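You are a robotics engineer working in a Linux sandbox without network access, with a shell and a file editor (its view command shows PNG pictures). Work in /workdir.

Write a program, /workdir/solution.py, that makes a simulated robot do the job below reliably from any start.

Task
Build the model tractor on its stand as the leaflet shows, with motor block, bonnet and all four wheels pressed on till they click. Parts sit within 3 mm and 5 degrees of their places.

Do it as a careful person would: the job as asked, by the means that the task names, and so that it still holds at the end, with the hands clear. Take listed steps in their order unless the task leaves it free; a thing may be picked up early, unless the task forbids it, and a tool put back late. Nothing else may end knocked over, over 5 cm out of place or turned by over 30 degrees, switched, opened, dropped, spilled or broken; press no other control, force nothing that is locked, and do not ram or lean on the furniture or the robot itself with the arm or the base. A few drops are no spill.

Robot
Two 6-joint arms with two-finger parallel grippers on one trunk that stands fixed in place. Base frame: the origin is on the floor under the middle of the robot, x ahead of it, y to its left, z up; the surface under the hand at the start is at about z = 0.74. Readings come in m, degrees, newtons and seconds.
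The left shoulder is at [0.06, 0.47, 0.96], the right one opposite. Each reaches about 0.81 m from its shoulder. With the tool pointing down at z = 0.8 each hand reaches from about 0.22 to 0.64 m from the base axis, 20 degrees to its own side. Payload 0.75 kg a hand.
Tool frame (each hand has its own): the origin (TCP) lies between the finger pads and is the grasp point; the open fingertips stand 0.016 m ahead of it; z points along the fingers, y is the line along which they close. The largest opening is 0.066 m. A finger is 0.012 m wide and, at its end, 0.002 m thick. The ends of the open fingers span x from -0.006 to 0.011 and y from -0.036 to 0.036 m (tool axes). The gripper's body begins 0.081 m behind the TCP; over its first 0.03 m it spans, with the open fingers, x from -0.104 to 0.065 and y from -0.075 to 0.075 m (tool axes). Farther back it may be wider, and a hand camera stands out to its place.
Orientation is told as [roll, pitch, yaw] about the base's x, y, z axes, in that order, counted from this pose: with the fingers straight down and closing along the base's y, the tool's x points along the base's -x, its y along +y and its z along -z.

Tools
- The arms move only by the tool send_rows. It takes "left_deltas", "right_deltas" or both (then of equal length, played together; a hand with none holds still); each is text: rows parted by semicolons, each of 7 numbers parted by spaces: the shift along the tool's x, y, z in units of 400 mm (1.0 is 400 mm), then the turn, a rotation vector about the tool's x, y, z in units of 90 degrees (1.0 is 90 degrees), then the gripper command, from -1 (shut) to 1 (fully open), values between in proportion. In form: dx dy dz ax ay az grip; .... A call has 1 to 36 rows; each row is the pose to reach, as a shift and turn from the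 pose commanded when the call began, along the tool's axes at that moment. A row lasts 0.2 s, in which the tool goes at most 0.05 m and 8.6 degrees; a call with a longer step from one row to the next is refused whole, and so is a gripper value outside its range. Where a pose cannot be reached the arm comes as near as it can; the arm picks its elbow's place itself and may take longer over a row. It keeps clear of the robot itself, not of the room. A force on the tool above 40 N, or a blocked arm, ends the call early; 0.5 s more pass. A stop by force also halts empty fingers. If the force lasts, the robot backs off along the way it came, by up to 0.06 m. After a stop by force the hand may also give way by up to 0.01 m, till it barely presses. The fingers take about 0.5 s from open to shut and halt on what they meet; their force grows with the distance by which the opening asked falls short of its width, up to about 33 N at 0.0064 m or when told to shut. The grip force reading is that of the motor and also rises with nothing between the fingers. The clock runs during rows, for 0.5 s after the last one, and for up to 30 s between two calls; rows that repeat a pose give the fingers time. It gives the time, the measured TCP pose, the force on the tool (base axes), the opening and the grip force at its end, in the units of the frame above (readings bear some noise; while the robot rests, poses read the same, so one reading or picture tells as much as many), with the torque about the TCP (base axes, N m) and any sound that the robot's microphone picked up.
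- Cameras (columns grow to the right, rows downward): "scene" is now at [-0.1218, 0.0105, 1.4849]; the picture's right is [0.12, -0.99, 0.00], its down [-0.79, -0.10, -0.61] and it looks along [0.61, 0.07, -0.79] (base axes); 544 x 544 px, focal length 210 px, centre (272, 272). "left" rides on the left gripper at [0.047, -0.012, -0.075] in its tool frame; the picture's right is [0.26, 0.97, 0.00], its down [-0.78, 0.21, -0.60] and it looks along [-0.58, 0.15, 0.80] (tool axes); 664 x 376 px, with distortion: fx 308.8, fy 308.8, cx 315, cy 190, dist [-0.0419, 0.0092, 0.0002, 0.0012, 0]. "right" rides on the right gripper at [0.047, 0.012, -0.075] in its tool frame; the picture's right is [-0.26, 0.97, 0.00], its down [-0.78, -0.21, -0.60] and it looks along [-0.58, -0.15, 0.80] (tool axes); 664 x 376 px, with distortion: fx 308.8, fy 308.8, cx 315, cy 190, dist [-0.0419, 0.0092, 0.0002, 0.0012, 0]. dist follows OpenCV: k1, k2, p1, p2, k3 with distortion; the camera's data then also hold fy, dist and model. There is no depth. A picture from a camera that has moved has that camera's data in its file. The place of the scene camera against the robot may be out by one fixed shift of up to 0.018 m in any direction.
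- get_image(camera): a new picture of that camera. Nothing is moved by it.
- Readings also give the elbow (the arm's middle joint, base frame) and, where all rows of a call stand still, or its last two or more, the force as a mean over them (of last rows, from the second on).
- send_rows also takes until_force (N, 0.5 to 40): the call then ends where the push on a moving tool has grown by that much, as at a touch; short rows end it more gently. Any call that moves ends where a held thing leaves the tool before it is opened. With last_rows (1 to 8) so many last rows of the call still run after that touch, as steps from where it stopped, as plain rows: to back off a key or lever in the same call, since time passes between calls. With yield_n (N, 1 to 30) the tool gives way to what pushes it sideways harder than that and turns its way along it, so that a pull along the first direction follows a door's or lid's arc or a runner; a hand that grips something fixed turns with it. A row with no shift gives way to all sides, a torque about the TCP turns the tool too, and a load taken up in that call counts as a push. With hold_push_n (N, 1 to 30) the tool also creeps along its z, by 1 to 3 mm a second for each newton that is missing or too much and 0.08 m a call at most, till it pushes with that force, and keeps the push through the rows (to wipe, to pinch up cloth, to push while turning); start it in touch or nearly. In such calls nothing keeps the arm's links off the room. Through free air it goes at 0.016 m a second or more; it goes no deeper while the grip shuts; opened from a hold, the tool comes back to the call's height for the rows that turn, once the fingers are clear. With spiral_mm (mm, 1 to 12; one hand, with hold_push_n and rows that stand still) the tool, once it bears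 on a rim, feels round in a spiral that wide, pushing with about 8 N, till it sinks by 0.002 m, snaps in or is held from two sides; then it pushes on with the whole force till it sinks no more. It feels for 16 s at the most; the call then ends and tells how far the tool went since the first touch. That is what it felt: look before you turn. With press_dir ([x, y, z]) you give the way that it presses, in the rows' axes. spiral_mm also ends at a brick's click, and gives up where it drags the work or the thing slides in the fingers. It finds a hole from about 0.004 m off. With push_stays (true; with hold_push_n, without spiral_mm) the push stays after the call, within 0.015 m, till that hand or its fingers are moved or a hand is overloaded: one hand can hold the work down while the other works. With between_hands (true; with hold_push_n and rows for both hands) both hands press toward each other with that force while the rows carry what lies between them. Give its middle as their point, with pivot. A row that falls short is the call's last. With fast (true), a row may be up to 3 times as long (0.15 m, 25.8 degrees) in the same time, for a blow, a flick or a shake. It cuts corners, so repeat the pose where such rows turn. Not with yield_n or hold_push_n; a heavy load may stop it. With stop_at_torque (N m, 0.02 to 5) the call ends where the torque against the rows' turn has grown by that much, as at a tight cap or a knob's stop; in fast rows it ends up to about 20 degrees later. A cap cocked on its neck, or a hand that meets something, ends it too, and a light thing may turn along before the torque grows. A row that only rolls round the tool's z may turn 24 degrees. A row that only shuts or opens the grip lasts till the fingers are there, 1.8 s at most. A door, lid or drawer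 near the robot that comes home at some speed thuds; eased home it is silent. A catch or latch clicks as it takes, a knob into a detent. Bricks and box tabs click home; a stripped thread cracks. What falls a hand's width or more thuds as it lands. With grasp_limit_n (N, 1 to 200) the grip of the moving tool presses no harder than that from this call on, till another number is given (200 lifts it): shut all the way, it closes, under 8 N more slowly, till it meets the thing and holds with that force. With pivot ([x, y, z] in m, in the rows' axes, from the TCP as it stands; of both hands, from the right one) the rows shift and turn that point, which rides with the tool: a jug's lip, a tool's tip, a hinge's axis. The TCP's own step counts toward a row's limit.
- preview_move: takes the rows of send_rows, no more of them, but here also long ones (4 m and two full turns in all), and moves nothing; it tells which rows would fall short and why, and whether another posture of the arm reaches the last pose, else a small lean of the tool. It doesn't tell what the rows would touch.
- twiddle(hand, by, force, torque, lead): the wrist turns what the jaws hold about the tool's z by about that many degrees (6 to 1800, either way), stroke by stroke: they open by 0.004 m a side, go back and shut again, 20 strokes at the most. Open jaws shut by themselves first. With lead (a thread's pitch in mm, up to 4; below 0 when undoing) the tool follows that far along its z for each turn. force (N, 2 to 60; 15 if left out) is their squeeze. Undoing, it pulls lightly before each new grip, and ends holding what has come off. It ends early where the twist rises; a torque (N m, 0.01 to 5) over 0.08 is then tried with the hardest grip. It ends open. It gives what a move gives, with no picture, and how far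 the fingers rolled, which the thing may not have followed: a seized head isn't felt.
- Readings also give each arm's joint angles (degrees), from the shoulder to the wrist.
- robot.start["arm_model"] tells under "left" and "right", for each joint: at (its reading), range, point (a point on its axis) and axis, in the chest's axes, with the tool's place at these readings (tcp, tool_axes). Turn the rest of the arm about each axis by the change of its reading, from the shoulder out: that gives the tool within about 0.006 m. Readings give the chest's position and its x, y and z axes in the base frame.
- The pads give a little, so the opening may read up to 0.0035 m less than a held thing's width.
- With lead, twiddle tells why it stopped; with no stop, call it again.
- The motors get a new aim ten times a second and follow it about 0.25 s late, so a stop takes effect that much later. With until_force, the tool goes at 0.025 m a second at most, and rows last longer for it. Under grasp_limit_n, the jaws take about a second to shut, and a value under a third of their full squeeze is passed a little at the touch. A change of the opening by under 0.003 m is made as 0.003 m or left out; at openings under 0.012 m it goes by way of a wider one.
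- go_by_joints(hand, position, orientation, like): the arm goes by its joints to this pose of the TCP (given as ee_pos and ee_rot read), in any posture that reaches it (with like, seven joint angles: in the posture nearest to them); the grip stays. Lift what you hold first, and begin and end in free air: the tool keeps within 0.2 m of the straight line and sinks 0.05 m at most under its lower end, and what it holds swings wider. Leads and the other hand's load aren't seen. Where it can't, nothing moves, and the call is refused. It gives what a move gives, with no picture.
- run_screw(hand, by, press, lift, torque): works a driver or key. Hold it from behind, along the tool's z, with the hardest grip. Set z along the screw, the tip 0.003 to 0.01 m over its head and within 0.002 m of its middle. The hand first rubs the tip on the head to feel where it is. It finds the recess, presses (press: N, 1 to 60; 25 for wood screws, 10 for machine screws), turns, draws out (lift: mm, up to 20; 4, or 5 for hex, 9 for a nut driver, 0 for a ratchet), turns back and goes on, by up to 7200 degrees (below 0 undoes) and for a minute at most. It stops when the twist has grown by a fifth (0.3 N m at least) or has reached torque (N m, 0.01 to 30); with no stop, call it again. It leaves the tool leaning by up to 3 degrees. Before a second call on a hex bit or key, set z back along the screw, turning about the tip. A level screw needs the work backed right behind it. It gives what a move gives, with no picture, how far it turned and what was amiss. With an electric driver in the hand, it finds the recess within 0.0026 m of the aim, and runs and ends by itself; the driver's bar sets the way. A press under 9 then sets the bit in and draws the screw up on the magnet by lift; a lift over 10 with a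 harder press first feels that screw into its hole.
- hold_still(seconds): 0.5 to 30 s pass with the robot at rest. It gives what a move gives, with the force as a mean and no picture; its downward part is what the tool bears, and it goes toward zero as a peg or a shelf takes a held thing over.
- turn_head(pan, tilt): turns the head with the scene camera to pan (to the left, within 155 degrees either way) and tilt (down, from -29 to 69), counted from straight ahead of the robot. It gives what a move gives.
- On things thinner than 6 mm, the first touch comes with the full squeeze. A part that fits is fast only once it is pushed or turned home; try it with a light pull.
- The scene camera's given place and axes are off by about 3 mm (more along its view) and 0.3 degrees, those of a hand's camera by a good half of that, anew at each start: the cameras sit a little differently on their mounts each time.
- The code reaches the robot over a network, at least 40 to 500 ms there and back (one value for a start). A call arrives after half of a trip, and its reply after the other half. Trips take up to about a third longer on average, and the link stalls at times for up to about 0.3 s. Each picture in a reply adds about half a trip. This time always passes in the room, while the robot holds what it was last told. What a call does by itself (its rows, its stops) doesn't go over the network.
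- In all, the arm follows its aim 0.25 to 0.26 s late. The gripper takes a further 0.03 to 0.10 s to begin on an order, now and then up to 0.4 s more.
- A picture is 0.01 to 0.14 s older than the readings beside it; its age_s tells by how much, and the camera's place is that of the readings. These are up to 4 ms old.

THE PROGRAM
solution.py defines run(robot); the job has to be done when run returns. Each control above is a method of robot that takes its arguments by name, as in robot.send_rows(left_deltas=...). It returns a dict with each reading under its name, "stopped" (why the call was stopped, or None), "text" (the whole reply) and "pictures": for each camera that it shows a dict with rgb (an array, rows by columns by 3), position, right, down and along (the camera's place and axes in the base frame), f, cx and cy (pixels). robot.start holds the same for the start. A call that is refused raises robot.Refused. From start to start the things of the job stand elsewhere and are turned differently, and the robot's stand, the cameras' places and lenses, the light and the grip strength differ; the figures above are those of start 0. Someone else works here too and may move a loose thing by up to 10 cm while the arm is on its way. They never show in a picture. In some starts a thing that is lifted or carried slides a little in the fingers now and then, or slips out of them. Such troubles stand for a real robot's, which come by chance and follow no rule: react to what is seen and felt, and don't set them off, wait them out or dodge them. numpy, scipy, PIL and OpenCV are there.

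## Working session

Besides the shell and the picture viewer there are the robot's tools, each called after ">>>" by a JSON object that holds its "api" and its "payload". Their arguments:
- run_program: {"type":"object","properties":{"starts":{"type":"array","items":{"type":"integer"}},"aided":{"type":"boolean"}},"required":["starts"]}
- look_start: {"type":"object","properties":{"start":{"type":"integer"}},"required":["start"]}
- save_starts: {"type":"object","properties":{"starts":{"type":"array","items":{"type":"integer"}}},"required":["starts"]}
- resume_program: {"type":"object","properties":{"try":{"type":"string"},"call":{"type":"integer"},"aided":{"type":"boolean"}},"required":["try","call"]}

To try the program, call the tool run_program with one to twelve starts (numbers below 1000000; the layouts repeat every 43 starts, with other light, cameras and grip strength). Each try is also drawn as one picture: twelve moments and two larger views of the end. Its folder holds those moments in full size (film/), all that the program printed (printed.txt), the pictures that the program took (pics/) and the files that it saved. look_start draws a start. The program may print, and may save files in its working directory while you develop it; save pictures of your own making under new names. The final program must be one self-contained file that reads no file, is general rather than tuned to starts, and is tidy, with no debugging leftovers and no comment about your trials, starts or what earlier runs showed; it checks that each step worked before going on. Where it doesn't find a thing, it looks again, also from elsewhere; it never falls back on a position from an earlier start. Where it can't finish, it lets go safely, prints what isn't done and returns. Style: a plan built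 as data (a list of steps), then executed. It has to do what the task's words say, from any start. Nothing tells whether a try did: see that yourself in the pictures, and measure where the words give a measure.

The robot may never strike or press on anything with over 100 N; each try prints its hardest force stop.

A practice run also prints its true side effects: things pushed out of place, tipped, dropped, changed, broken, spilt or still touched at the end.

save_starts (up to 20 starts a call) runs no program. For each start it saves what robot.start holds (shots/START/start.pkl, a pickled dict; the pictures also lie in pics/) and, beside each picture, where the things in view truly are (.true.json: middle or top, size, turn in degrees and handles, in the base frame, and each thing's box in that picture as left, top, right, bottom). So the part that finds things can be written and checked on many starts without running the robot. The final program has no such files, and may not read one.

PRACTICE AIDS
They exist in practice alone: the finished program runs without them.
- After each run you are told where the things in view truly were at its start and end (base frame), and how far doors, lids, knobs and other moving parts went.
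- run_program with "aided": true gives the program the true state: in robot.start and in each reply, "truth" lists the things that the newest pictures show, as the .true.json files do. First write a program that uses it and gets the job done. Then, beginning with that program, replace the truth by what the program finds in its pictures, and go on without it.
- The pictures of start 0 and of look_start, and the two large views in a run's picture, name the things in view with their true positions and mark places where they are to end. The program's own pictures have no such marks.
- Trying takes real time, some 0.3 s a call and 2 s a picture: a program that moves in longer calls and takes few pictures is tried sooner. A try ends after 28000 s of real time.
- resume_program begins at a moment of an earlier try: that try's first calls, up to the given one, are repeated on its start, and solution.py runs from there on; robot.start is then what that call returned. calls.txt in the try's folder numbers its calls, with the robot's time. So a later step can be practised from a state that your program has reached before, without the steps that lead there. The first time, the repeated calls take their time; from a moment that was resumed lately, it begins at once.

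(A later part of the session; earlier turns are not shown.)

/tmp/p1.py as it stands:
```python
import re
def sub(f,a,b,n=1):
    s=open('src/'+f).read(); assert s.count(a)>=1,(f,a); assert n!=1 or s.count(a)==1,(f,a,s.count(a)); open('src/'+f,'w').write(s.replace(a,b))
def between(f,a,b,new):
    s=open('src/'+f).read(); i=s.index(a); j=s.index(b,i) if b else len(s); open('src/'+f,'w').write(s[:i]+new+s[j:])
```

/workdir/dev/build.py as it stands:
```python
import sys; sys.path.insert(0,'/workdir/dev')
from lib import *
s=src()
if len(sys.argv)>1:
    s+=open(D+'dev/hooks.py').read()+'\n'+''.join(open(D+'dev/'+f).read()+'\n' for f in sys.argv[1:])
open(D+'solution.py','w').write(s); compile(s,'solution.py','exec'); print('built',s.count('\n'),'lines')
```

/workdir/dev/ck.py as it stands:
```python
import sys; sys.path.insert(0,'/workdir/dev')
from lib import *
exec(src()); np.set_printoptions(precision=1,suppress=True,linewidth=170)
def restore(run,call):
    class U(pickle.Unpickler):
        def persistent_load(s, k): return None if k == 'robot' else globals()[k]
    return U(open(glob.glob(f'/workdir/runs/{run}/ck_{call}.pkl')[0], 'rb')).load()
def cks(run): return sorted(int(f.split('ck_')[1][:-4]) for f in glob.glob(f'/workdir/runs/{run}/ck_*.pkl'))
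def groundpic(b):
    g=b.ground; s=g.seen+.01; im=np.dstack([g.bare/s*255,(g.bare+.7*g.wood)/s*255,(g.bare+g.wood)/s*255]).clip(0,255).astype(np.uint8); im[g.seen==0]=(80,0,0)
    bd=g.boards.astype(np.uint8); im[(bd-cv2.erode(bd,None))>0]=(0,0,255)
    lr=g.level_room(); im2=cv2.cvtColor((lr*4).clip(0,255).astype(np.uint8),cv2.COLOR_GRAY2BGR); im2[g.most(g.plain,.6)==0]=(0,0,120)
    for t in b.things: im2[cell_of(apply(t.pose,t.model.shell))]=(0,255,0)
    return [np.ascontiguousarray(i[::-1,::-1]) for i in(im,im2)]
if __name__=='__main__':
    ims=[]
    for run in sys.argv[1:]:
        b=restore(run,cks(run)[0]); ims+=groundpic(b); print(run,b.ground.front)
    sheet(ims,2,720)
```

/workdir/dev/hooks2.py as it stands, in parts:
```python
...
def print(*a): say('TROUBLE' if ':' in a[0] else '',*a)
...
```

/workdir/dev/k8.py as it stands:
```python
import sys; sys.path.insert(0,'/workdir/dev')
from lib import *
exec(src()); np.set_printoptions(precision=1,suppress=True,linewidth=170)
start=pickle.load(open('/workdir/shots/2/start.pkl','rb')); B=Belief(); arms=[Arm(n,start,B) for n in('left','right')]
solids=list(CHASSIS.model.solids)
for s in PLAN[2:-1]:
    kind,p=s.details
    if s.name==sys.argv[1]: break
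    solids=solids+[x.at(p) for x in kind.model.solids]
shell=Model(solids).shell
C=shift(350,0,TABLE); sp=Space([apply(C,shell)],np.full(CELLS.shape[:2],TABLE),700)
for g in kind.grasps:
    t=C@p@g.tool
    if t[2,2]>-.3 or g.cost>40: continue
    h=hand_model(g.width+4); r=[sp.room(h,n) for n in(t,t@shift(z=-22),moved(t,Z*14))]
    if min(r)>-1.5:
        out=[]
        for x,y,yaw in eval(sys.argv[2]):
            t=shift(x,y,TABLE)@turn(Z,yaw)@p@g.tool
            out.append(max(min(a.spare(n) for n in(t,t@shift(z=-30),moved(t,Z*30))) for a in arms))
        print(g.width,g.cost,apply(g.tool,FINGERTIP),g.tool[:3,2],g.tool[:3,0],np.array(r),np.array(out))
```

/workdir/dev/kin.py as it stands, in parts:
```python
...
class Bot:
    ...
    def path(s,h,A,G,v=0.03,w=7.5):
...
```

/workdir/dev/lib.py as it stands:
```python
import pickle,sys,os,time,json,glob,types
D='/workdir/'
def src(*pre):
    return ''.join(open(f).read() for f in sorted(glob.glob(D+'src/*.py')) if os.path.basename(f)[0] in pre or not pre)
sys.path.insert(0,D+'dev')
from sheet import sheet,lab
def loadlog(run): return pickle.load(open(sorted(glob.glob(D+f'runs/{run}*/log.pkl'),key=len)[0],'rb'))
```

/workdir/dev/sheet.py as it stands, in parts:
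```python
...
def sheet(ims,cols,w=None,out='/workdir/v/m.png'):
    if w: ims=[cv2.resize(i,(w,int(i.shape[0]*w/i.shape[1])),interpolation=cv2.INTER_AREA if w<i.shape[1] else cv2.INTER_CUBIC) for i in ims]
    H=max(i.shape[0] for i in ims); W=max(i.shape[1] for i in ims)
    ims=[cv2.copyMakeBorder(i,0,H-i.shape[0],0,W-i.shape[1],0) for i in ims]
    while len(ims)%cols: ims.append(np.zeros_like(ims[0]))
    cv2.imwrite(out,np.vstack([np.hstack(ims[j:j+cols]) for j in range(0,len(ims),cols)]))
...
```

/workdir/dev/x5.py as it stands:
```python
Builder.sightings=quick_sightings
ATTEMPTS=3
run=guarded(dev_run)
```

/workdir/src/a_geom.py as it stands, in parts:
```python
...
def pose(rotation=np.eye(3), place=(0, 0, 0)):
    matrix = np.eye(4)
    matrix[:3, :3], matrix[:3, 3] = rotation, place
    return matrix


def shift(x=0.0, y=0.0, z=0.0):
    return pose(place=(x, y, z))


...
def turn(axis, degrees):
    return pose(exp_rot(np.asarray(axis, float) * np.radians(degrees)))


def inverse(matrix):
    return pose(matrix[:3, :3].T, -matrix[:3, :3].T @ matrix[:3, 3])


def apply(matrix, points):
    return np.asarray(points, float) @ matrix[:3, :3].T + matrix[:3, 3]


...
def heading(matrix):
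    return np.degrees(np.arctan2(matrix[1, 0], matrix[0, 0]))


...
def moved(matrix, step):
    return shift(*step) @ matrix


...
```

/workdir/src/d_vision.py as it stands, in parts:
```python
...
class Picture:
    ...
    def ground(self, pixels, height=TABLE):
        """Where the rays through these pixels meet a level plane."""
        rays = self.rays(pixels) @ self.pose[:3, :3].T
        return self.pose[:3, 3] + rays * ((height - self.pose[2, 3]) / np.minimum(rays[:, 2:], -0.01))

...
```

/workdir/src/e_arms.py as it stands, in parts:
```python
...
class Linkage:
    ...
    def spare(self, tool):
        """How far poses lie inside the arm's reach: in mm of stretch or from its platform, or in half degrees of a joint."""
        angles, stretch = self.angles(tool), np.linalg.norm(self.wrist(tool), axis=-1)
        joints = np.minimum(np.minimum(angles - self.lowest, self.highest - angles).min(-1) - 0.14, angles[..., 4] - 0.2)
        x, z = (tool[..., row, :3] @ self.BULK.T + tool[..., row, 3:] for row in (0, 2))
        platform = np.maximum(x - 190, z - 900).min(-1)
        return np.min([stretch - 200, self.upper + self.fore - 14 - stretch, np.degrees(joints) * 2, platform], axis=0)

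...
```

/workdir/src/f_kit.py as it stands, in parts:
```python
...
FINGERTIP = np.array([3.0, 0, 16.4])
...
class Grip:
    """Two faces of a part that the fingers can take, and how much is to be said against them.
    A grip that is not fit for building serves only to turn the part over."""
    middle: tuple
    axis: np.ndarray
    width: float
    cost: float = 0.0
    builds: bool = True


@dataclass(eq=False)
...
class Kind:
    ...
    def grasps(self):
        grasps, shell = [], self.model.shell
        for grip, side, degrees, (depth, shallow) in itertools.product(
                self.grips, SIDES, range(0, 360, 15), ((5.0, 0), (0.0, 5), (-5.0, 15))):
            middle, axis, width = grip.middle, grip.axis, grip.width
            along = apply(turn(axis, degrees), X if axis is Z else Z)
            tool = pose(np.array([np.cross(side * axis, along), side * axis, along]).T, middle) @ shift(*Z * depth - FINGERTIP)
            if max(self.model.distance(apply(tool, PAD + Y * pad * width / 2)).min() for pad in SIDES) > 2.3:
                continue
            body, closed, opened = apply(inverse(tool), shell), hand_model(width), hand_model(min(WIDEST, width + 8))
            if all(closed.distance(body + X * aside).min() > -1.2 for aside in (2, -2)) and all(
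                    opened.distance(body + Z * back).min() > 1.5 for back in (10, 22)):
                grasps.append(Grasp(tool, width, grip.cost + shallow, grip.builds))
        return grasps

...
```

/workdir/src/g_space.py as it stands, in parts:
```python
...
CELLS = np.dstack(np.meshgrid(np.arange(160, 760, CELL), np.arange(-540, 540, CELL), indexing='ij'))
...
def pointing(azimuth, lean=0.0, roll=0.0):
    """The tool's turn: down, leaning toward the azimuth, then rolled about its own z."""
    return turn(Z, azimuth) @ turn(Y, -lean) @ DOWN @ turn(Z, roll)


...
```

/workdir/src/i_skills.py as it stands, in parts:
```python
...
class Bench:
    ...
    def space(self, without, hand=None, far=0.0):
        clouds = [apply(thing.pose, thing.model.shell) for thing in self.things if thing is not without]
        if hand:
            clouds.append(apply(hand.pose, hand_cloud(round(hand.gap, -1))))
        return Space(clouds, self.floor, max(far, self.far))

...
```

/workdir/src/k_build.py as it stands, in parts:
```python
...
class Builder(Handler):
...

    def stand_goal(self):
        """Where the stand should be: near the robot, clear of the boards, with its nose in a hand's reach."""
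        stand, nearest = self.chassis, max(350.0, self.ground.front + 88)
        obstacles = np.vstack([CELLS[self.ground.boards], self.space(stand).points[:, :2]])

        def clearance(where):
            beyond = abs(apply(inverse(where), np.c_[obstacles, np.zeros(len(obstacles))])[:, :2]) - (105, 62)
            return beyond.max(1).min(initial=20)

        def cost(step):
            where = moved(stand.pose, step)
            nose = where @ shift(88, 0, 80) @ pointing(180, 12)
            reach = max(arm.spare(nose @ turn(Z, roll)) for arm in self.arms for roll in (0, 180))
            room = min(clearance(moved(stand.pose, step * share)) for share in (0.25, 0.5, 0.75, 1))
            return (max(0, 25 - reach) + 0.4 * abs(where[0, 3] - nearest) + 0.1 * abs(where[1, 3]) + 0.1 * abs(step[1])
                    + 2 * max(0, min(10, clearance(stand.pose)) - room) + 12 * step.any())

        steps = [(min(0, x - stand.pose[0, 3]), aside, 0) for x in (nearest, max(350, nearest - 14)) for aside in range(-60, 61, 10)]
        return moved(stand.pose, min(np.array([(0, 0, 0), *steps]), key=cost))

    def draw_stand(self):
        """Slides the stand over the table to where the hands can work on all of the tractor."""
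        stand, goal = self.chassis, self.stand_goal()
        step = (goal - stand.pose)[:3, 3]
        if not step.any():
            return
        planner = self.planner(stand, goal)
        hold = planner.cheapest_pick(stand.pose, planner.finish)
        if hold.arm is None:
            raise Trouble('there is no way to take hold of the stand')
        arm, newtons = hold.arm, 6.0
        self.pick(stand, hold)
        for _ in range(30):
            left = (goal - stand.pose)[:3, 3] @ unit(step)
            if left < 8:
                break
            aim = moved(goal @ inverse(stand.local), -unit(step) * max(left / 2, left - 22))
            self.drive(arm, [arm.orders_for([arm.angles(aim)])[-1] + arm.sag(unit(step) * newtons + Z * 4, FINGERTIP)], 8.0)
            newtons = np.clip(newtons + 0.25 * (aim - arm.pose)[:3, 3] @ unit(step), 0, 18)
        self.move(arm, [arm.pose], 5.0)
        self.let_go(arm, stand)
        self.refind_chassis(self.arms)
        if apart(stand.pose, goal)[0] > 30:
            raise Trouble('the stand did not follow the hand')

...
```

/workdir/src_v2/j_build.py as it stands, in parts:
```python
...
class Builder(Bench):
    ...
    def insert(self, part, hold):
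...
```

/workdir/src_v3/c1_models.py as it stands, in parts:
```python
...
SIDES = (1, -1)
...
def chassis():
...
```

```bash
cd /workdir && export OMP_NUM_THREADS=1 OPENBLAS_NUM_THREADS=1; cat > /tmp/k9.py <<'EOF'
import sys; sys.argv=['', 'fit the left mudguard','[(x,0,180) for x in (350,370,390,410)]']
s=open('/workdir/dev/k8.py').read()
s=s.replace("exec(src())","exec(src().replace('range(0, 360, 15), ((5.0','range(0, 360, 5), ((5.0').replace('[Grip((0, -2, 10), X, 28), Grip((0, 16, 26), X, 56, 90), Grip((0, 16, 30), Y, 18, 70)]','[Grip((0, -2, 10), X, 28),Grip((0, 0, 10), X, 28,1)]'))").replace("if min(r)>-1.5","if min(r)>-4")
exec(s)
EOF
python3 /tmp/k9.py; cat > /tmp/c1.py <<'EOF'
import sys; sys.path.insert(0,'/workdir/dev')
exec(open('/workdir/dev/ck.py').read().split("if __name__")[0])
b=restore('014_start19',57); print(b.chassis.pose[:3,3],b.ground.front)
sheet(groundpic(b),2,660)
EOF
python3 /tmp/c1.py
```

```text
28 0.0 [ 0.  -1.6  5. ] [ 0.   0.1 -1. ] [0.  1.  0.1] [1.6 5.4 5.8] [ -3.8 -15.8 -28.2 -41. ]
28 5.0 [ 0. -2. 10.] [ 0.   0.1 -1. ] [0.  1.  0.1] [3.3 6.  5.7] [ -5.1 -17.  -29.4 -42.2]
28 0.0 [ 0.  -1.1  5.1] [ 0.   0.2 -1. ] [0.  1.  0.2] [-1.8  5.1  5.1] [  6.6  -5.6 -18.2 -31.3]
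28 5.0 [ 0. -2. 10.] [ 0.   0.2 -1. ] [0.  1.  0.2] [-0.1  5.   5.4] [  6.3  -5.9 -18.5 -31.5]
28 0.0 [ 0.  -0.7  5.2] [ 0.   0.3 -1. ] [0.  1.  0.3] [-3.8  2.9  2.6] [ 21.2   8.7  -4.2 -17.5]
28 5.0 [ 0. -2. 10.] [ 0.   0.3 -1. ] [0.  1.  0.3] [-3.4  4.5  4.3] [ 21.3   8.8  -4.1 -17.4]
28 15.0 [ 0.  -3.7 14.7] [ 0.   0.3 -0.9] [0.  0.9 0.3] [-2.6  4.4  3.7] [31.3 23.6 10.3 -3.3]
28 15.0 [ 0.  -4.1 14.5] [ 0.   0.4 -0.9] [0.  0.9 0.4] [-2.9  4.4  2. ] [36.2 30.2 23.4 10.3]
28 15.0 [ 0.  -4.5 14.3] [ 0.   0.5 -0.9] [0.  0.9 0.5] [-3.2  4.4  1.6] [39.8 34.2 28.  20.8]
28 15.0 [ 0.  -4.9 14.1] [ 0.   0.6 -0.8] [0.  0.8 0.6] [-3.3  4.4  1.1] [42.3 37.  31.1 24.5]
28 15.0 [ 0.  -5.2 13.8] [ 0.   0.6 -0.8] [0.  0.8 0.6] [-3.4  4.3  0.8] [43.8 38.7 33.1 27. ]
28 15.0 [ 0.  -5.5 13.5] [ 0.   0.7 -0.7] [0.  0.7 0.7] [-3.3  4.4  0.6] [44.2 39.4 34.  28.2]
28 15.0 [ 0.  -5.8 13.2] [ 0.   0.8 -0.6] [0.  0.6 0.8] [-3.1  4.3  0.4] [43.8 39.1 34.  28.4]
28 5.0 [ 0. -2. 10.] [ 0.   0.8 -0.6] [0.  0.6 0.8] [-4.   3.1 -1.6] [40.9 36.3 31.4 26. ]
28 15.0 [ 0.  -6.1 12.9] [ 0.   0.8 -0.6] [0.  0.6 0.8] [-2.4  4.4  0.4] [42.4 37.8 32.9 27.5]
28 5.0 [ 0. -2. 10.] [ 0.   0.9 -0.5] [0.  0.5 0.9] [-3.8  2.  -1.5] [38.7 34.3 29.6 24.4]
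28 15.0 [ 0.  -6.3 12.5] [ 0.   0.9 -0.5] [0.  0.5 0.9] [-1.9  3.2  0.4] [40.1 35.7 31.  25.8]
28 5.0 [ 0. -2. 10.] [ 0.   0.2 -1. ] [ 0.  -1.  -0.2] [4.8 5.  5.8] [  1.5 -10.6 -23.1 -36. ]
28 0.0 [ 0.  -0.7  5.2] [ 0.   0.3 -1. ] [ 0.  -1.  -0.3] [0.7 4.8 6. ] [ 16.5   4.1  -8.8 -22. ]
28 5.0 [ 0. -2. 10.] [ 0.   0.3 -1. ] [ 0.  -1.  -0.3] [1.7 4.7 5.6] [ 16.6   4.2  -8.7 -21.9]
28 0.0 [ 0.  -0.3  5.3] [ 0.   0.3 -0.9] [ 0.  -0.9 -0.3] [-2.7  2.5  4.5] [26.9 18.2  5.1 -8.4]
28 5.0 [ 0. -2. 10.] [ 0.   0.3 -0.9] [ 0.  -0.9 -0.3] [-1.8  4.1  5.5] [28.2 18.6  5.5 -8. ]
28 15.0 [ 0.  -3.7 14.7] [ 0.   0.3 -0.9] [ 0.  -0.9 -0.3] [-0.8  4.4  5.5] [29.5 19.   5.9 -7.7]
28 15.0 [ 0.  -4.1 14.5] [ 0.   0.4 -0.9] [ 0.  -0.9 -0.4] [-2.9  4.4  4. ] [34.8 28.7 20.   6.1]
28 15.0 [ 0.  -4.5 14.3] [ 0.   0.5 -0.9] [ 0.  -0.9 -0.5] [-3.2  4.4  2. ] [38.8 33.1 26.7 19.2]
28 15.0 [ 0.  -4.9 14.1] [ 0.   0.6 -0.8] [ 0.  -0.8 -0.6] [-3.3  4.4  1.1] [41.6 36.3 30.3 23.5]
28 15.0 [ 0.  -5.2 13.8] [ 0.   0.6 -0.8] [ 0.  -0.8 -0.6] [-3.4  4.3  0.8] [43.4 38.3 32.6 26.3]
28 15.0 [ 0.  -5.5 13.5] [ 0.   0.7 -0.7] [ 0.  -0.7 -0.7] [-3.3  4.4  0.6] [44.2 39.3 33.9 27.9]
28 15.0 [ 0.  -5.8 13.2] [ 0.   0.8 -0.6] [ 0.  -0.6 -0.8] [-3.1  4.3  0.4] [44.  39.3 34.1 28.4]
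28 15.0 [ 0.  -6.1 12.9] [ 0.   0.8 -0.6] [ 0.  -0.6 -0.8] [-2.7  4.4  0.4] [42.9 38.3 33.3 27.9]
28 15.0 [ 0.  -6.3 12.5] [ 0.   0.9 -0.5] [ 0.  -0.5 -0.9] [-2.1  3.2  0.4] [40.9 36.5 31.7 26.5]
28 15.0 [ 0.  -6.5 12.1] [ 0.   0.9 -0.4] [ 0.  -0.4 -0.9] [-2.   3.2  0.6] [38.1 33.8 29.2 24.2]
28 6 [ 0.  0. 10.] [ 0.   0.2 -1. ] [0.  1.  0.2] [1.6 5.4 5.8] [  4.8  -7.4 -20.  -32.9]
28 1 [0.  1.3 5.2] [ 0.   0.3 -1. ] [0.  1.  0.3] [-3.5  3.7  4.2] [ 19.7   7.2  -5.7 -19.7]
28 6 [ 0.  0. 10.] [ 0.   0.3 -1. ] [0.  1.  0.3] [-2.   5.1  5.6] [ 19.8   7.3  -5.6 -18.9]
28 16 [ 0.  -1.7 14.7] [ 0.   0.3 -0.9] [0.  0.9 0.3] [-2.8  4.7  4.9] [30.6 22.1  8.9 -4.7]
28 16 [ 0.  -2.1 14.5] [ 0.   0.4 -0.9] [0.  0.9 0.4] [-3.2  4.4  2.5] [35.5 29.5 22.6  8.9]
28 16 [ 0.  -2.5 14.3] [ 0.   0.5 -0.9] [0.  0.9 0.5] [-3.5  4.5  1.2] [39.2 33.6 27.3 20. ]
28 16 [ 0.  -2.9 14.1] [ 0.   0.6 -0.8] [0.  0.8 0.6] [-3.8  4.4  0.7] [41.8 36.5 30.6 23.9]
28 16 [ 0.  -3.2 13.8] [ 0.   0.6 -0.8] [0.  0.8 0.6] [-3.9  4.5  0.3] [43.3 38.2 32.6 26.4]
28 16 [ 0.  -3.5 13.5] [ 0.   0.7 -0.7] [0.  0.7 0.7] [-3.8  4.5  0. ] [43.8 38.9 33.6 27.7]
28 16 [ 0.  -3.8 13.2] [ 0.   0.8 -0.6] [0.  0.6 0.8] [-3.7  4.5 -0.2] [43.3 38.6 33.5 27.9]
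28 16 [ 0.  -4.1 12.9] [ 0.   0.8 -0.6] [0.  0.6 0.8] [-3.1  4.1 -0.3] [42.  37.4 32.5 27.1]
28 16 [ 0.  -4.3 12.5] [ 0.   0.9 -0.5] [0.  0.5 0.9] [-2.6  3.  -0.2] [39.7 35.4 30.6 25.4]
28 6 [ 0.  0. 10.] [ 0.   0.3 -1. ] [ 0.  -1.  -0.3] [3.5 5.1 6. ] [ 15.    2.7 -10.1 -23.3]
28 1 [0.  1.7 5.3] [ 0.   0.3 -0.9] [ 0.  -0.9 -0.3] [-1.1  3.3  4.3] [26.1 16.7  3.6 -9.9]
28 6 [ 0.  0. 10.] [ 0.   0.3 -0.9] [ 0.  -0.9 -0.3] [-0.1  4.6  6. ] [27.5 17.2  4.  -9.4]
28 16 [ 0.  -1.7 14.7] [ 0.   0.3 -0.9] [ 0.  -0.9 -0.3] [0.9 4.4 5.6] [28.8 17.6  4.4 -9.1]
28 1 [0.  2.1 5.5] [ 0.   0.4 -0.9] [ 0.  -0.9 -0.4] [-3.2  1.4  3.6] [31.3 25.1 17.1  3.3]
28 6 [ 0.  0. 10.] [ 0.   0.4 -0.9] [ 0.  -0.9 -0.4] [-3.8  3.4  4.6] [32.7 26.5 17.9  4. ]
28 16 [ 0.  -2.1 14.5] [ 0.   0.4 -0.9] [ 0.  -0.9 -0.4] [-2.4  4.4  5.6] [34.1 28.  18.6  4.7]
28 16 [ 0.  -2.5 14.3] [ 0.   0.5 -0.9] [ 0.  -0.9 -0.5] [-3.5  4.5  2.9] [38.2 32.5 26.  18. ]
28 16 [ 0.  -2.9 14.1] [ 0.   0.6 -0.8] [ 0.  -0.8 -0.6] [-3.8  4.4  1. ] [41.1 35.7 29.7 22.9]
28 16 [ 0.  -3.2 13.8] [ 0.   0.6 -0.8] [ 0.  -0.8 -0.6] [-3.9  4.5  0.3] [42.9 37.8 32.1 25.8]
28 16 [ 0.  -3.5 13.5] [ 0.   0.7 -0.7] [ 0.  -0.7 -0.7] [-3.8  4.5  0. ] [43.7 38.8 33.4 27.4]
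28 16 [ 0.  -3.8 13.2] [ 0.   0.8 -0.6] [ 0.  -0.6 -0.8] [-3.7  4.5 -0.2] [43.6 38.8 33.6 27.9]
28 16 [ 0.  -4.1 12.9] [ 0.   0.8 -0.6] [ 0.  -0.6 -0.8] [-3.4  3.8 -0.3] [42.5 37.9 32.9 27.5]
28 16 [ 0.  -4.3 12.5] [ 0.   0.9 -0.5] [ 0.  -0.5 -0.9] [-3.   3.  -0.2] [40.5 36.1 31.3 26. ]
28 16 [ 0.  -4.5 12.1] [ 0.   0.9 -0.4] [ 0.  -0.4 -0.9] [-2.7  3.  -0.1] [37.7 33.5 28.8 23.8]
[422.2  37.3 739.9] 211.0
```

View /workdir/v/m.png

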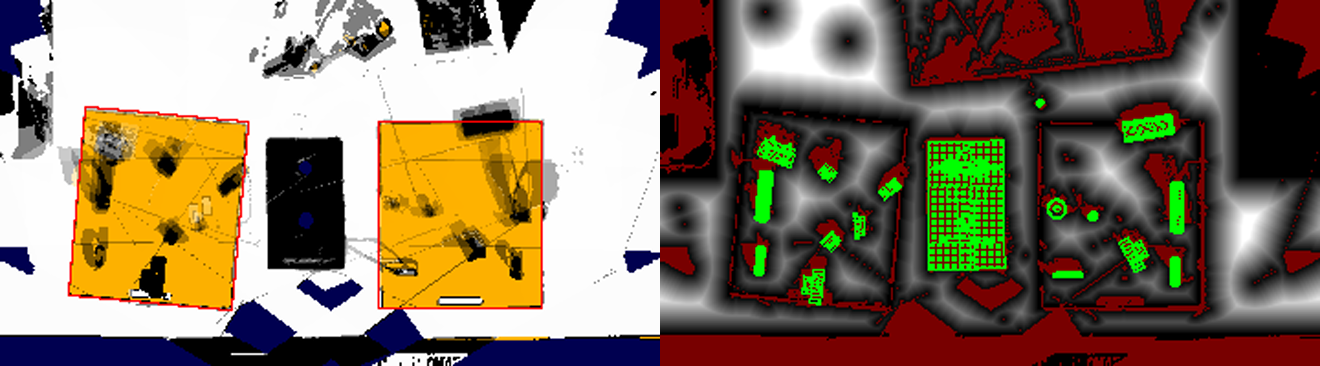

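```bash
cd /workdir && cat > /tmp/e6.py <<'EOF'
exec(open('/tmp/p1.py').read())
between('k_build.py','    def stand_goal(','    def draw_stand(','''    def stand_goal(self):
        """Where the stand should be: clear of the boards and the table's edge, with the ballast's and the mudguards'
        places in a hand's reach."""
        stand, nearest = self.chassis, max(340.0, self.ground.front + 68)
        obstacles = np.vstack([CELLS[self.ground.boards], self.space(stand).points[:, :2]])
        awkward = [[shift(88, 0, 78) @ pointing(180, lean, roll) for lean in (0, 12) for roll in (0, 180)],
                   *([shift(-61, 27 * side, 90) @ pointing(90 * side, 15) @ shift(*-FINGERTIP)] for side in SIDES)]

        def clearance(where):
            beyond = abs(apply(inverse(where), np.c_[obstacles, np.zeros(len(obstacles))])[:, :2]) - (105, 62)
            return beyond.max(1).min(initial=20)

        def cost(step):
            where = moved(stand.pose, step)
            spares = [max(arm.spare(where @ np.array(tools)).max() for arm in self.arms) for tools in awkward]
            room = min(clearance(moved(stand.pose, step * share)) for share in (0.25, 0.5, 0.75, 1))
            return (sum(max(0, 24 - spare) for spare in spares) + 0.3 * max(0, self.ground.front + 85 - where[0, 3])
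                    + 0.2 * abs(where[0, 3] - 352) + 0.1 * abs(where[1, 3]) + 0.05 * abs(step[1])
                    + 3 * max(0, min(8, clearance(stand.pose)) - room) + 10 * step.any())

        steps = itertools.product(np.minimum(0, nearest + np.arange(0, 25, 6) - stand.pose[0, 3]), range(-80, 81, 10), [0])
        return moved(stand.pose, min(np.array([(0, 0, 0), *steps]), key=cost))

''')
sub('k_build.py',"if left < 8:","if left < 6:")
sub('k_build.py',"max(left / 2, left - 22)","max(0.4 * left, left - 22)")
sub('e_arms.py',"self.fore - 14 - stretch","self.fore - 9 - stretch")
sub('f_kit.py',"    builds: bool = True\n","    builds: bool = True\n    step: int = 15\n")
sub('f_kit.py','''A grip that is not fit for building serves only to turn the part over."""''','''A grip that is not fit for building serves only to turn the part over. step: the degrees between its directions."""''')
sub('f_kit.py','''        for grip, side, degrees, (depth, shallow) in itertools.product(
                self.grips, SIDES, range(0, 360, 15), ((5.0, 0), (0.0, 5), (-5.0, 15))):''','''        directions = [(grip, degrees) for grip in self.grips for degrees in range(0, 360, grip.step)]
        for (grip, degrees), side, (depth, shallow) in itertools.product(directions, SIDES, ((5.0, 0), (0.0, 5), (-5.0, 15))):''')
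sub('f_kit.py',"[Grip((0, -2, 10), X, 28), Grip((0, 16, 26), X, 56, 90), Grip","[Grip((0, 0, 9), X, 28, step=5), Grip((0, 16, 26), X, 56, 90),\n                                                Grip")
EOF
python3 /tmp/e6.py && python3 dev/build.py && export OMP_NUM_THREADS=1 OPENBLAS_NUM_THREADS=1; python3 dev/k8.py 'fit the left mudguard' '[(x,0,180) for x in (350,370,390,410)]'; cat > /tmp/c1.py <<'EOF'
import sys; sys.path.insert(0,'/workdir/dev')
exec(open('/workdir/dev/ck.py').read().split("if __name__")[0])
for s in (2,3,19,23):
    b=restore(f'014_start{s}',57); 
    for a in b.arms: pass
    t=time.time(); print(s,b.chassis.pose[:3,3],heading(b.chassis.pose),b.ground.front,b.stand_goal()[:3,3],time.time()-t)
EOF
python3 /tmp/c1.py
```

```text
built 2419 lines
28 5.0 [0. 0. 9.] [ 0.   0.2 -1. ] [0.  1.  0.2] [1.1 5.1 5.8] [ 10.   -2.2 -18.2 -27.8]
28 15.0 [ 0.  -0.9 13.9] [ 0.   0.2 -1. ] [0.  1.  0.2] [2.8 6.6 6.1] [  9.7  -2.5 -17.3 -28. ]
28 15.0 [ 0.  -1.3 13.8] [ 0.   0.3 -1. ] [0.  1.  0.3] [-0.9  4.8  5.6] [ 24.   12.6  -0.3 -15.6]
28 15.0 [ 0.  -1.3 13.8] [ 0.   0.3 -1. ] [ 0.  -1.  -0.3] [4.1 4.8 6.1] [ 20.3   7.9  -4.9 -18.1]
28 5.0 [0. 0. 9.] [ 0.   0.3 -0.9] [ 0.  -0.9 -0.3] [-0.6  4.1  5.8] [27.3 20.4  9.2 -4.3]
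28 15.0 [ 0.  -1.7 13.7] [ 0.   0.3 -0.9] [ 0.  -0.9 -0.3] [0.4 4.5 5.7] [28.6 21.8  9.6 -3.9]
2 [472.4 -15.9 740. ] 179.42093477340512 256.0 [364.  -65.9 740. ] 2.197338819503784
3 [540.9  16.6 740. ] -6.085241726142474 298.0 [366.  -43.4 740. ] 1.8682420253753662
19 [422.2  37.3 739.9] -179.3740457780751 211.0 [364.   67.3 739.9] 1.7465202808380127
23 [467.5 -11.3 739.9] -179.54339461058953 253.0 [364.  -61.3 739.9] 2.213165044784546
```

```bash
cd /workdir && sed -i 's/Grip((0, 0, 9), X, 28, step=5)/Grip((0, -0.5, 10), X, 28, step=5)/' src/f_kit.py && export OMP_NUM_THREADS=1 OPENBLAS_NUM_THREADS=1; python3 dev/k8.py 'fit the left mudguard' '[(x,0,180) for x in (350,370,390,410)]'; python3 dev/k8.py 'fit the ballast' '[(340,0,180),(352,0,180),(364,0,180),(364,-60,180),(350,0,0),(372,0,0),(372,-45,0)]';  cat > /tmp/c1.py <<'EOF'
import sys; sys.path.insert(0,'/workdir/dev')
exec(open('/workdir/dev/ck.py').read().split("if __name__")[0])
b=restore(f'014_start2',57)
awkward = [[shift(88, 0, 78) @ pointing(180, lean, roll) for lean in (0, 12) for roll in (0, 180)],
                   *([shift(-61, 27 * side, 90) @ pointing(90 * side, 15) @ shift(*-FINGERTIP)] for side in SIDES)]
for x,y in ((352,0),(364,0),(364,-60),(340,0)):
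    w=shift(x,y,740)@turn(Z,180)
    print(x,y,[np.array([a.spare(w@np.array(t)) for a in b.arms]).ravel() for t in awkward])
EOF
python3 /tmp/c1.py
```

```text
28 0.0 [0.  0.4 5.1] [ 0.   0.2 -1. ] [0.  1.  0.2] [-0.5  5.3  5.3] [ 10.4  -1.8 -18.9 -27.3]
28 5.0 [ 0.  -0.5 10. ] [ 0.   0.2 -1. ] [0.  1.  0.2] [1.2 5.  5.8] [ 10.2  -2.  -18.  -27.6]
28 5.0 [ 0.  -0.5 10. ] [ 0.   0.3 -1. ] [ 0.  -1.  -0.3] [3.  5.1 5.9] [ 20.4   8.   -4.8 -18.6]
28 0.0 [0.  1.2 5.3] [ 0.   0.3 -0.9] [ 0.  -0.9 -0.3] [-1.5  3.2  4.8] [26.3 19.4  9.  -4.5]
28 5.0 [ 0.  -0.5 10. ] [ 0.   0.3 -0.9] [ 0.  -0.9 -0.3] [-0.5  4.3  5.9] [27.7 20.8  9.4 -4.1]
28 15.0 [ 0.  -2.2 14.7] [ 0.   0.3 -0.9] [ 0.  -0.9 -0.3] [0.5 4.4 5.6] [29.  22.1  9.8 -3.7]
34 0.0 [1.3 0.  6.2] [ 0.3  0.  -1. ] [-1.   0.  -0.3] [-0.1  1.7  3.4] [25.  25.  25.  25.  13.5  4.9 25.5]
34 5.0 [ 0.  0. 11.] [ 0.3  0.  -1. ] [-1.   0.  -0.3] [-0.4  2.6  4.4] [29.8 29.8 29.7 29.8 14.7  6.1 26.6]
34 15.0 [-1.3  0.  15.8] [ 0.3  0.  -1. ] [-1.   0.  -0.3] [-0.1  3.6  5.2] [34.6 32.8 30.2 34.6 15.8  6.7 27.8]
34 0.0 [1.3 0.  6.2] [ 0.3  0.  -1. ] [1.  0.  0.3] [-0.1  0.4  1. ] [18.  30.  27.6 42.  15.2  7.2 26.9]
34 5.0 [ 0.  0. 11.] [ 0.3  0.  -1. ] [1.  0.  0.3] [-0.6  1.8  2.4] [19.3 30.8 28.2 43.3 16.4  8.4 28.1]
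34 15.0 [-1.3  0.  15.8] [ 0.3  0.  -1. ] [1.  0.  0.3] [-1.1  3.5  4.1] [20.6 31.3 28.6 44.6 17.5  9.5 29.2]
34 0.0 [0. 0. 6.] [ 0.  0. -1.] [-1.  0. -0.] [4.3 7.4 6.9] [ -0.6  -0.6  -0.6  -0.6 -22.7 -28.1   5. ]
34 5.0 [ 0.  0. 11.] [ 0.  0. -1.] [-1.  0. -0.] [5.3 8.  6.9] [  4.4   4.4   4.4   4.4 -21.7 -28.9   4.2]
34 15.0 [-0.  0. 16.] [ 0.  0. -1.] [-1.  0. -0.] [6.3 8.7 7.5] [  9.4   9.4   9.4   9.4 -20.8 -29.6   3.4]
34 0.0 [0. 0. 6.] [ 0.  0. -1.] [1. 0. 0.] [0.6 6.  4.8] [ -2.7   9.3  21.3  21.3 -16.9 -24.3   8.2]
34 5.0 [ 0.  0. 11.] [ 0.  0. -1.] [1. 0. 0.] [1.9 6.3 5.7] [ -2.7   9.3  21.3  21.3 -16.  -25.    8.2]
34 15.0 [-0.  0. 16.] [ 0.  0. -1.] [1. 0. 0.] [3.5 7.2 6.2] [ -2.7   9.3  21.3  21.3 -15.1 -25.8   7.4]
34 0.0 [-1.3  0.   6.2] [-0.3  0.  -1. ] [-1.   0.   0.3] [ 5.9 13.9  8.3] [-32.5 -32.5 -32.5 -32.5 -53.7 -68.9 -37.9]
34 5.0 [ 0.  0. 11.] [-0.3  0.  -1. ] [-1.   0.   0.3] [ 7.1 15.   9.6] [-27.6 -27.6 -27.6 -27.6 -55.2 -70.3 -39.5]
34 15.0 [ 1.3  0.  15.8] [-0.3  0.  -1. ] [-1.   0.   0.3] [ 9.4 15.  10.9] [-22.8 -22.8 -22.8 -22.8 -56.7 -71.9 -41.1]
34 0.0 [-1.3  0.   6.2] [-0.3  0.  -1. ] [ 1.   0.  -0.3] [ 6.1 13.6  8. ] [-19.  -11.9  -3.2  -3.2 -49.9 -65.  -33.9]
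34 5.0 [ 0.  0. 11.] [-0.3  0.  -1. ] [ 1.   0.  -0.3] [ 7.4 15.   9.1] [-20.3  -8.3  -4.5  -4.5 -51.4 -66.5 -35.4]
34 15.0 [ 1.3  0.  15.8] [-0.3  0.  -1. ] [ 1.   0.  -0.3] [ 9.4 15.  10.7] [-21.6  -9.6  -2.2  -2.2 -53.  -68.  -37. ]
34 0.0 [-2.5  0.   6.7] [-0.5  0.  -0.9] [-0.9  0.   0.5] [ 5.9 15.   6.7] [ -68.5  -68.   -56.   -56.   -92.  -108.1  -79. ]
34 5.0 [ 0.  0. 11.] [-0.5  0.  -0.9] [-0.9  0.   0.5] [ 7.2 15.   9.2] [ -64.1  -64.1  -58.5  -58.5  -94.2 -110.3  -81.3]
34 15.0 [ 2.5  0.  15.3] [-0.5  0.  -0.9] [-0.9  0.   0.5] [ 9.3 15.  11. ] [ -59.8  -59.8  -59.8  -59.8  -96.4 -112.6  -83.6]
34 0.0 [-2.5  0.   6.7] [-0.5  0.  -0.9] [ 0.9  0.  -0.5] [ 5.9 15.   7.3] [ -37.7  -33.7  -21.7  -21.7  -88.5 -104.5  -75.2]
34 5.0 [ 0.  0. 11.] [-0.5  0.  -0.9] [ 0.9  0.  -0.5] [ 6.9 15.   9.4] [ -33.4  -33.4  -24.2  -24.2  -90.6 -106.7  -77.5]
34 15.0 [ 2.5  0.  15.3] [-0.5  0.  -0.9] [ 0.9  0.  -0.5] [ 9.3 15.  12. ] [ -34.7  -29.   -26.7  -26.7  -92.9 -109.   -79.9]
34 0.0 [-3.5  0.   7.5] [-0.7  0.  -0.7] [-0.7  0.   0.7] [ 5.9 15.   6.7] [ -84.9  -84.9  -78.7  -78.7 -126.9 -143.7 -116. ]
34 5.0 [ 0.  0. 11.] [-0.7  0.  -0.7] [-0.7  0.   0.7] [ 6.8 15.   8.9] [ -85.1  -81.4  -81.4  -81.4 -129.6 -146.6 -119. ]
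34 15.0 [ 3.5  0.  14.5] [-0.7  0.  -0.7] [-0.7  0.   0.7] [ 9.  15.  11.9] [ -88.6  -77.9  -77.9  -77.9 -132.4 -149.4 -121.9]
34 0.0 [-3.5  0.   7.5] [-0.7  0.  -0.7] [ 0.7  0.  -0.7] [ 5.9 15.   7. ] [ -56.8  -44.8  -44.6  -44.6 -123.8 -140.6 -112.7]
34 5.0 [ 0.  0. 11.] [-0.7  0.  -0.7] [ 0.7  0.  -0.7] [ 6.6 15.   9.8] [ -60.3  -48.3  -41.1  -41.1 -126.5 -143.4 -115.7]
34 15.0 [ 3.5  0.  14.5] [-0.7  0.  -0.7] [ 0.7  0.  -0.7] [ 9.  15.  12.5] [ -60.2  -51.8  -39.8  -39.8 -129.4 -146.2 -118.6]
34 0.0 [-4.3  0.   8.5] [-0.9  0.  -0.5] [-0.5  0.   0.9] [ 6.5 15.   6.5] [-103.4 -103.4 -103.4 -103.4 -156.6 -173.9 -147.3]
34 5.0 [ 0.  0. 11.] [-0.9  0.  -0.5] [-0.5  0.   0.9] [ 6.7 15.  10.3] [-103.5 -100.9 -100.9 -100.9 -159.9 -177.2 -150.8]
34 15.0 [ 4.3  0.  13.5] [-0.9  0.  -0.5] [-0.5  0.   0.9] [ 8.6 15.  13.9] [-107.9  -98.4  -98.4  -98.4 -163.2 -180.6 -154.2]
34 0.0 [-4.3  0.   8.5] [-0.9  0.  -0.5] [ 0.5  0.  -0.9] [ 6.5 15.   6.6] [ -82.6  -73.7  -61.7  -61.7 -154.  -171.3 -144.6]
34 5.0 [ 0.  0. 11.] [-0.9  0.  -0.5] [ 0.5  0.  -0.9] [ 6.7 15.  10.3] [ -80.1  -78.1  -66.1  -66.1 -157.3 -174.6 -148.1]
34 15.0 [ 4.3  0.  13.5] [-0.9  0.  -0.5] [ 0.5  0.  -0.9] [ 7.9 15.  12.6] [ -77.6  -77.6  -70.4  -70.4 -160.6 -178.  -151.6]
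34 6 [5.3 0.  6.2] [ 0.3  0.  -1. ] [-1.   0.  -0.3] [1.3 5.2 6.3] [25.  25.  25.  25.  12.1  3.  24.3]
34 11 [ 4.  0. 11.] [ 0.3  0.  -1. ] [-1.   0.  -0.3] [1.9 5.2 6.2] [29.8 29.8 29.8 29.8 13.3  4.2 25.4]
34 21 [ 2.7  0.  15.8] [ 0.3  0.  -1. ] [-1.   0.  -0.3] [2.9 4.9 6.2] [34.6 33.6 31.1 34.6 14.4  4.3 26.6]
34 6 [5.3 0.  6.2] [ 0.3  0.  -1. ] [1.  0.  0.3] [0.  3.5 4. ] [14.  26.  28.5 38.  13.9  5.5 25.7]
34 11 [ 4.  0. 11.] [ 0.3  0.  -1. ] [1.  0.  0.3] [-0.3  4.8  5.6] [15.3 27.3 29.1 39.3 15.   6.7 26.9]
34 21 [ 2.7  0.  15.8] [ 0.3  0.  -1. ] [1.  0.  0.3] [0.2 4.6 5.3] [16.6 28.6 29.6 40.6 16.2  7.8 28.1]
34 6 [4. 0. 6.] [ 0.  0. -1.] [-1.  0. -0.] [ 6.6 10.4  9.3] [ -0.6  -0.6  -0.6  -0.6 -22.7 -30.7   2.2]
34 11 [ 4.  0. 11.] [ 0.  0. -1.] [-1.  0. -0.] [ 8.2 11.4 10. ] [  4.4   4.4   4.4   4.4 -21.8 -31.4   1.5]
34 21 [ 4.  0. 16.] [ 0.  0. -1.] [-1.  0. -0.] [ 8.5 12.4 10.8] [  9.4   9.4   9.4   9.4 -20.8 -32.2   0.7]
34 6 [4. 0. 6.] [ 0.  0. -1.] [1. 0. 0.] [3.9 7.7 6.7] [ -6.7   5.3  17.3  17.3 -22.6 -26.8   6.2]
34 11 [ 4.  0. 11.] [ 0.  0. -1.] [1. 0. 0.] [5.6 8.8 7.4] [ -6.7   5.3  17.3  17.3 -21.7 -27.6   5.5]
34 21 [ 4.  0. 16.] [ 0.  0. -1.] [1. 0. 0.] [ 6.5 10.4  8.3] [ -6.7   5.3  17.3  17.3 -20.8 -28.3   4.7]
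34 6 [2.7 0.  6.2] [-0.3  0.  -1. ] [-1.   0.   0.3] [ 6.6 15.  12.1] [-32.5 -32.5 -32.5 -32.5 -56.4 -71.7 -40.8]
34 11 [ 4.  0. 11.] [-0.3  0.  -1. ] [-1.   0.   0.3] [ 9.  15.  13.5] [-27.6 -27.6 -27.6 -27.6 -57.9 -73.1 -42.4]
34 21 [ 5.3  0.  15.8] [-0.3  0.  -1. ] [-1.   0.   0.3] [10.3 15.  14.6] [-22.8 -22.8 -22.8 -22.8 -59.4 -74.7 -44. ]
34 6 [2.7 0.  6.2] [-0.3  0.  -1. ] [ 1.   0.  -0.3] [ 6.6 15.  11.4] [-23.  -11.9  -7.2  -7.2 -52.6 -67.8 -36.8]
34 11 [ 4.  0. 11.] [-0.3  0.  -1. ] [ 1.   0.  -0.3] [ 9.  15.  13.1] [-24.3 -12.3  -7.   -7.  -54.1 -69.3 -38.4]
34 21 [ 5.3  0.  15.8] [-0.3  0.  -1. ] [ 1.   0.  -0.3] [10.3 15.  14.7] [-25.6 -13.6  -2.2  -2.2 -55.7 -70.8 -40. ]
34 6 [1.5 0.  6.7] [-0.5  0.  -0.9] [-0.9  0.   0.5] [ 6.6 15.  10.5] [ -68.5  -68.5  -60.   -60.   -94.9 -111.1  -82.1]
34 11 [ 4.  0. 11.] [-0.5  0.  -0.9] [-0.9  0.   0.5] [ 7.4 15.  12.3] [ -64.1  -64.1  -62.5  -62.5  -97.1 -113.3  -84.4]
34 21 [ 6.5  0.  15.3] [-0.5  0.  -0.9] [-0.9  0.   0.5] [10.2 15.  14.2] [ -59.8  -59.8  -59.8  -59.8  -99.3 -115.5  -86.7]
34 6 [1.5 0.  6.7] [-0.5  0.  -0.9] [ 0.9  0.  -0.5] [ 6.6 15.  10.8] [ -37.7  -36.7  -25.7  -25.7  -91.4 -107.5  -78.3]
34 11 [ 4.  0. 11.] [-0.5  0.  -0.9] [ 0.9  0.  -0.5] [ 7.4 15.  13.4] [ -36.2  -33.4  -28.2  -28.2  -93.5 -109.7  -80.6]
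34 21 [ 6.5  0.  15.3] [-0.5  0.  -0.9] [ 0.9  0.  -0.5] [10.2 15.  15. ] [ -38.7  -29.   -29.   -29.   -95.8 -111.9  -83. ]
34 6 [0.5 0.  7.5] [-0.7  0.  -0.7] [-0.7  0.   0.7] [ 6.7 15.   9.8] [ -85.5  -84.9  -82.7  -82.7 -129.9 -146.8 -119.3]
34 11 [ 4.  0. 11.] [-0.7  0.  -0.7] [-0.7  0.   0.7] [ 6.8 15.  13.9] [ -89.1  -81.4  -81.4  -81.4 -132.7 -149.7 -122.2]
34 21 [ 7.5  0.  14.5] [-0.7  0.  -0.7] [-0.7  0.   0.7] [ 9.7 15.  15. ] [ -92.6  -80.6  -77.9  -77.9 -135.5 -152.5 -125.1]
34 6 [0.5 0.  7.5] [-0.7  0.  -0.7] [ 0.7  0.  -0.7] [ 6.7 15.   9.8] [ -60.8  -48.8  -44.6  -44.6 -126.8 -143.6 -115.9]
34 11 [ 4.  0. 11.] [-0.7  0.  -0.7] [ 0.7  0.  -0.7] [ 6.7 15.  13.2] [ -62.9  -52.3  -41.1  -41.1 -129.6 -146.5 -118.9]
34 21 [ 7.5  0.  14.5] [-0.7  0.  -0.7] [ 0.7  0.  -0.7] [ 9.7 15.  15. ] [ -60.2  -55.8  -43.8  -43.8 -132.4 -149.3 -121.9]
34 6 [-0.3  0.   8.5] [-0.9  0.  -0.5] [-0.5  0.   0.9] [ 6.7 15.   9.9] [-103.4 -103.4 -103.4 -103.4 -159.7 -177.1 -150.6]
34 11 [ 4.  0. 11.] [-0.9  0.  -0.5] [-0.5  0.   0.9] [ 6.6 15.  11.5] [-107.5 -100.9 -100.9 -100.9 -163.  -180.4 -154. ]
34 21 [ 8.3  0.  13.5] [-0.9  0.  -0.5] [-0.5  0.   0.9] [ 8.7 15.  15. ] [-111.9  -99.9  -98.4  -98.4 -166.3 -183.7 -157.5]
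34 6 [-0.3  0.   8.5] [-0.9  0.  -0.5] [ 0.5  0.  -0.9] [ 6.7 15.  10. ] [ -82.6  -77.7  -65.7  -65.7 -157.2 -174.5 -147.9]
34 11 [ 4.  0. 11.] [-0.9  0.  -0.5] [ 0.5  0.  -0.9] [ 6.6 15.  10.9] [ -80.1  -80.1  -70.1  -70.1 -160.5 -177.8 -151.4]
34 21 [ 8.3  0.  13.5] [-0.9  0.  -0.5] [ 0.5  0.  -0.9] [ 8. 15. 15.] [ -77.6  -77.6  -74.4  -74.4 -163.8 -181.2 -154.8]
352 0 [array([  6. ,  -1. ,  -6.1, -25.2,   6. ,  -1. ,  -6.1, -25.2]), array([ 19.7, -19. ]), array([-18.7,  20.8])]
364 0 [array([ 18. ,  -1. ,   0.4, -25.2,  18. ,  -1. ,   0.4, -25.2]), array([ 14.9, -22.2]), array([-24.6,  16.2])]
364 -60 [array([ 14.2,  -1. ,   0.4, -25.2,  18. ,  -1. ,   0.4, -25.2]), array([-30.9,  19.9]), array([-73.4,  38.9])]
340 0 [array([ -6. ,  -1. , -17. , -25.2,  -6. ,  -1. , -17. , -25.2]), array([ 24. , -13.8]), array([-18.5,  24.9])]
```

```bash
cd /workdir && sed -i 's/\[shift(88, 0, 78) @ pointing(180, lean, roll) for lean in (0, 12) for roll in (0, 180)\]/[shift(90, 0, 80) @ pointing(0, 8, roll) for roll in (0, 180)]/' src/k_build.py && export OMP_NUM_THREADS=1 OPENBLAS_NUM_THREADS=1; cat > /tmp/c1.py <<'EOF'
import sys; sys.path.insert(0,'/workdir/dev')
exec(open('/workdir/dev/ck.py').read().split("if __name__")[0])
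for s in (2,3,19,23):
    b=restore(f'014_start{s}',57); 
    print(s,b.chassis.pose[:3,3],round(heading(b.chassis.pose)),b.ground.front,b.stand_goal()[:3,3])
    if s==3:
        b.chassis.local=b.chassis.local@turn(Z,180); print(' turned',b.stand_goal()[:3,3])
EOF
python3 /tmp/c1.py; python3 dev/build.py hooks2.py x5.py
```

```text
2 [472.4 -15.9 740. ] 179 256.0 [364.  -65.9 740. ]
3 [540.9  16.6 740. ] -6 298.0 [366.  -43.4 740. ]
 turned [366.  -43.4 740. ]
19 [422.2  37.3 739.9] -179 211.0 [364.   67.3 739.9]
23 [467.5 -11.3 739.9] -180 253.0 [340.   -1.3 739.9]
built 2593 lines
```

```bash
cd /workdir && sed -i 's/sum(max(0, 24 - spare) for spare in spares)/sum(1.5 * max(0, 17 - spare) for spare in spares)/; s/+ 0.1 \* abs(where\[1, 3\]) + 0.05/+ 0.15 * abs(where[1, 3]) + 0.05/' src/k_build.py && export OMP_NUM_THREADS=1 OPENBLAS_NUM_THREADS=1; python3 /tmp/c1.py; python3 dev/build.py hooks2.py x5.py; head -12 solution.py | grep -n "^import\|^from"; cp -r src src_v4
```

```text
2 [472.4 -15.9 740. ] 179 256.0 [358.    4.1 740. ]
3 [540.9  16.6 740. ] -6 298.0 [372.  -33.4 740. ]
 turned [366.    6.6 740. ]
19 [422.2  37.3 739.9] -179 211.0 [358.   -2.7 739.9]
23 [467.5 -11.3 739.9] -180 253.0 [358.   -1.3 739.9]
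built 2593 lines
2:import copy
3:import itertools
4:from contextlib import contextmanager, nullcontext, suppress
5:from dataclasses import dataclass, replace
6:from functools import cached_property, lru_cache
8:import cv2
9:import numpy as np
10:from scipy.spatial import ConvexHull
11:from scipy.spatial.transform import Rotation
```

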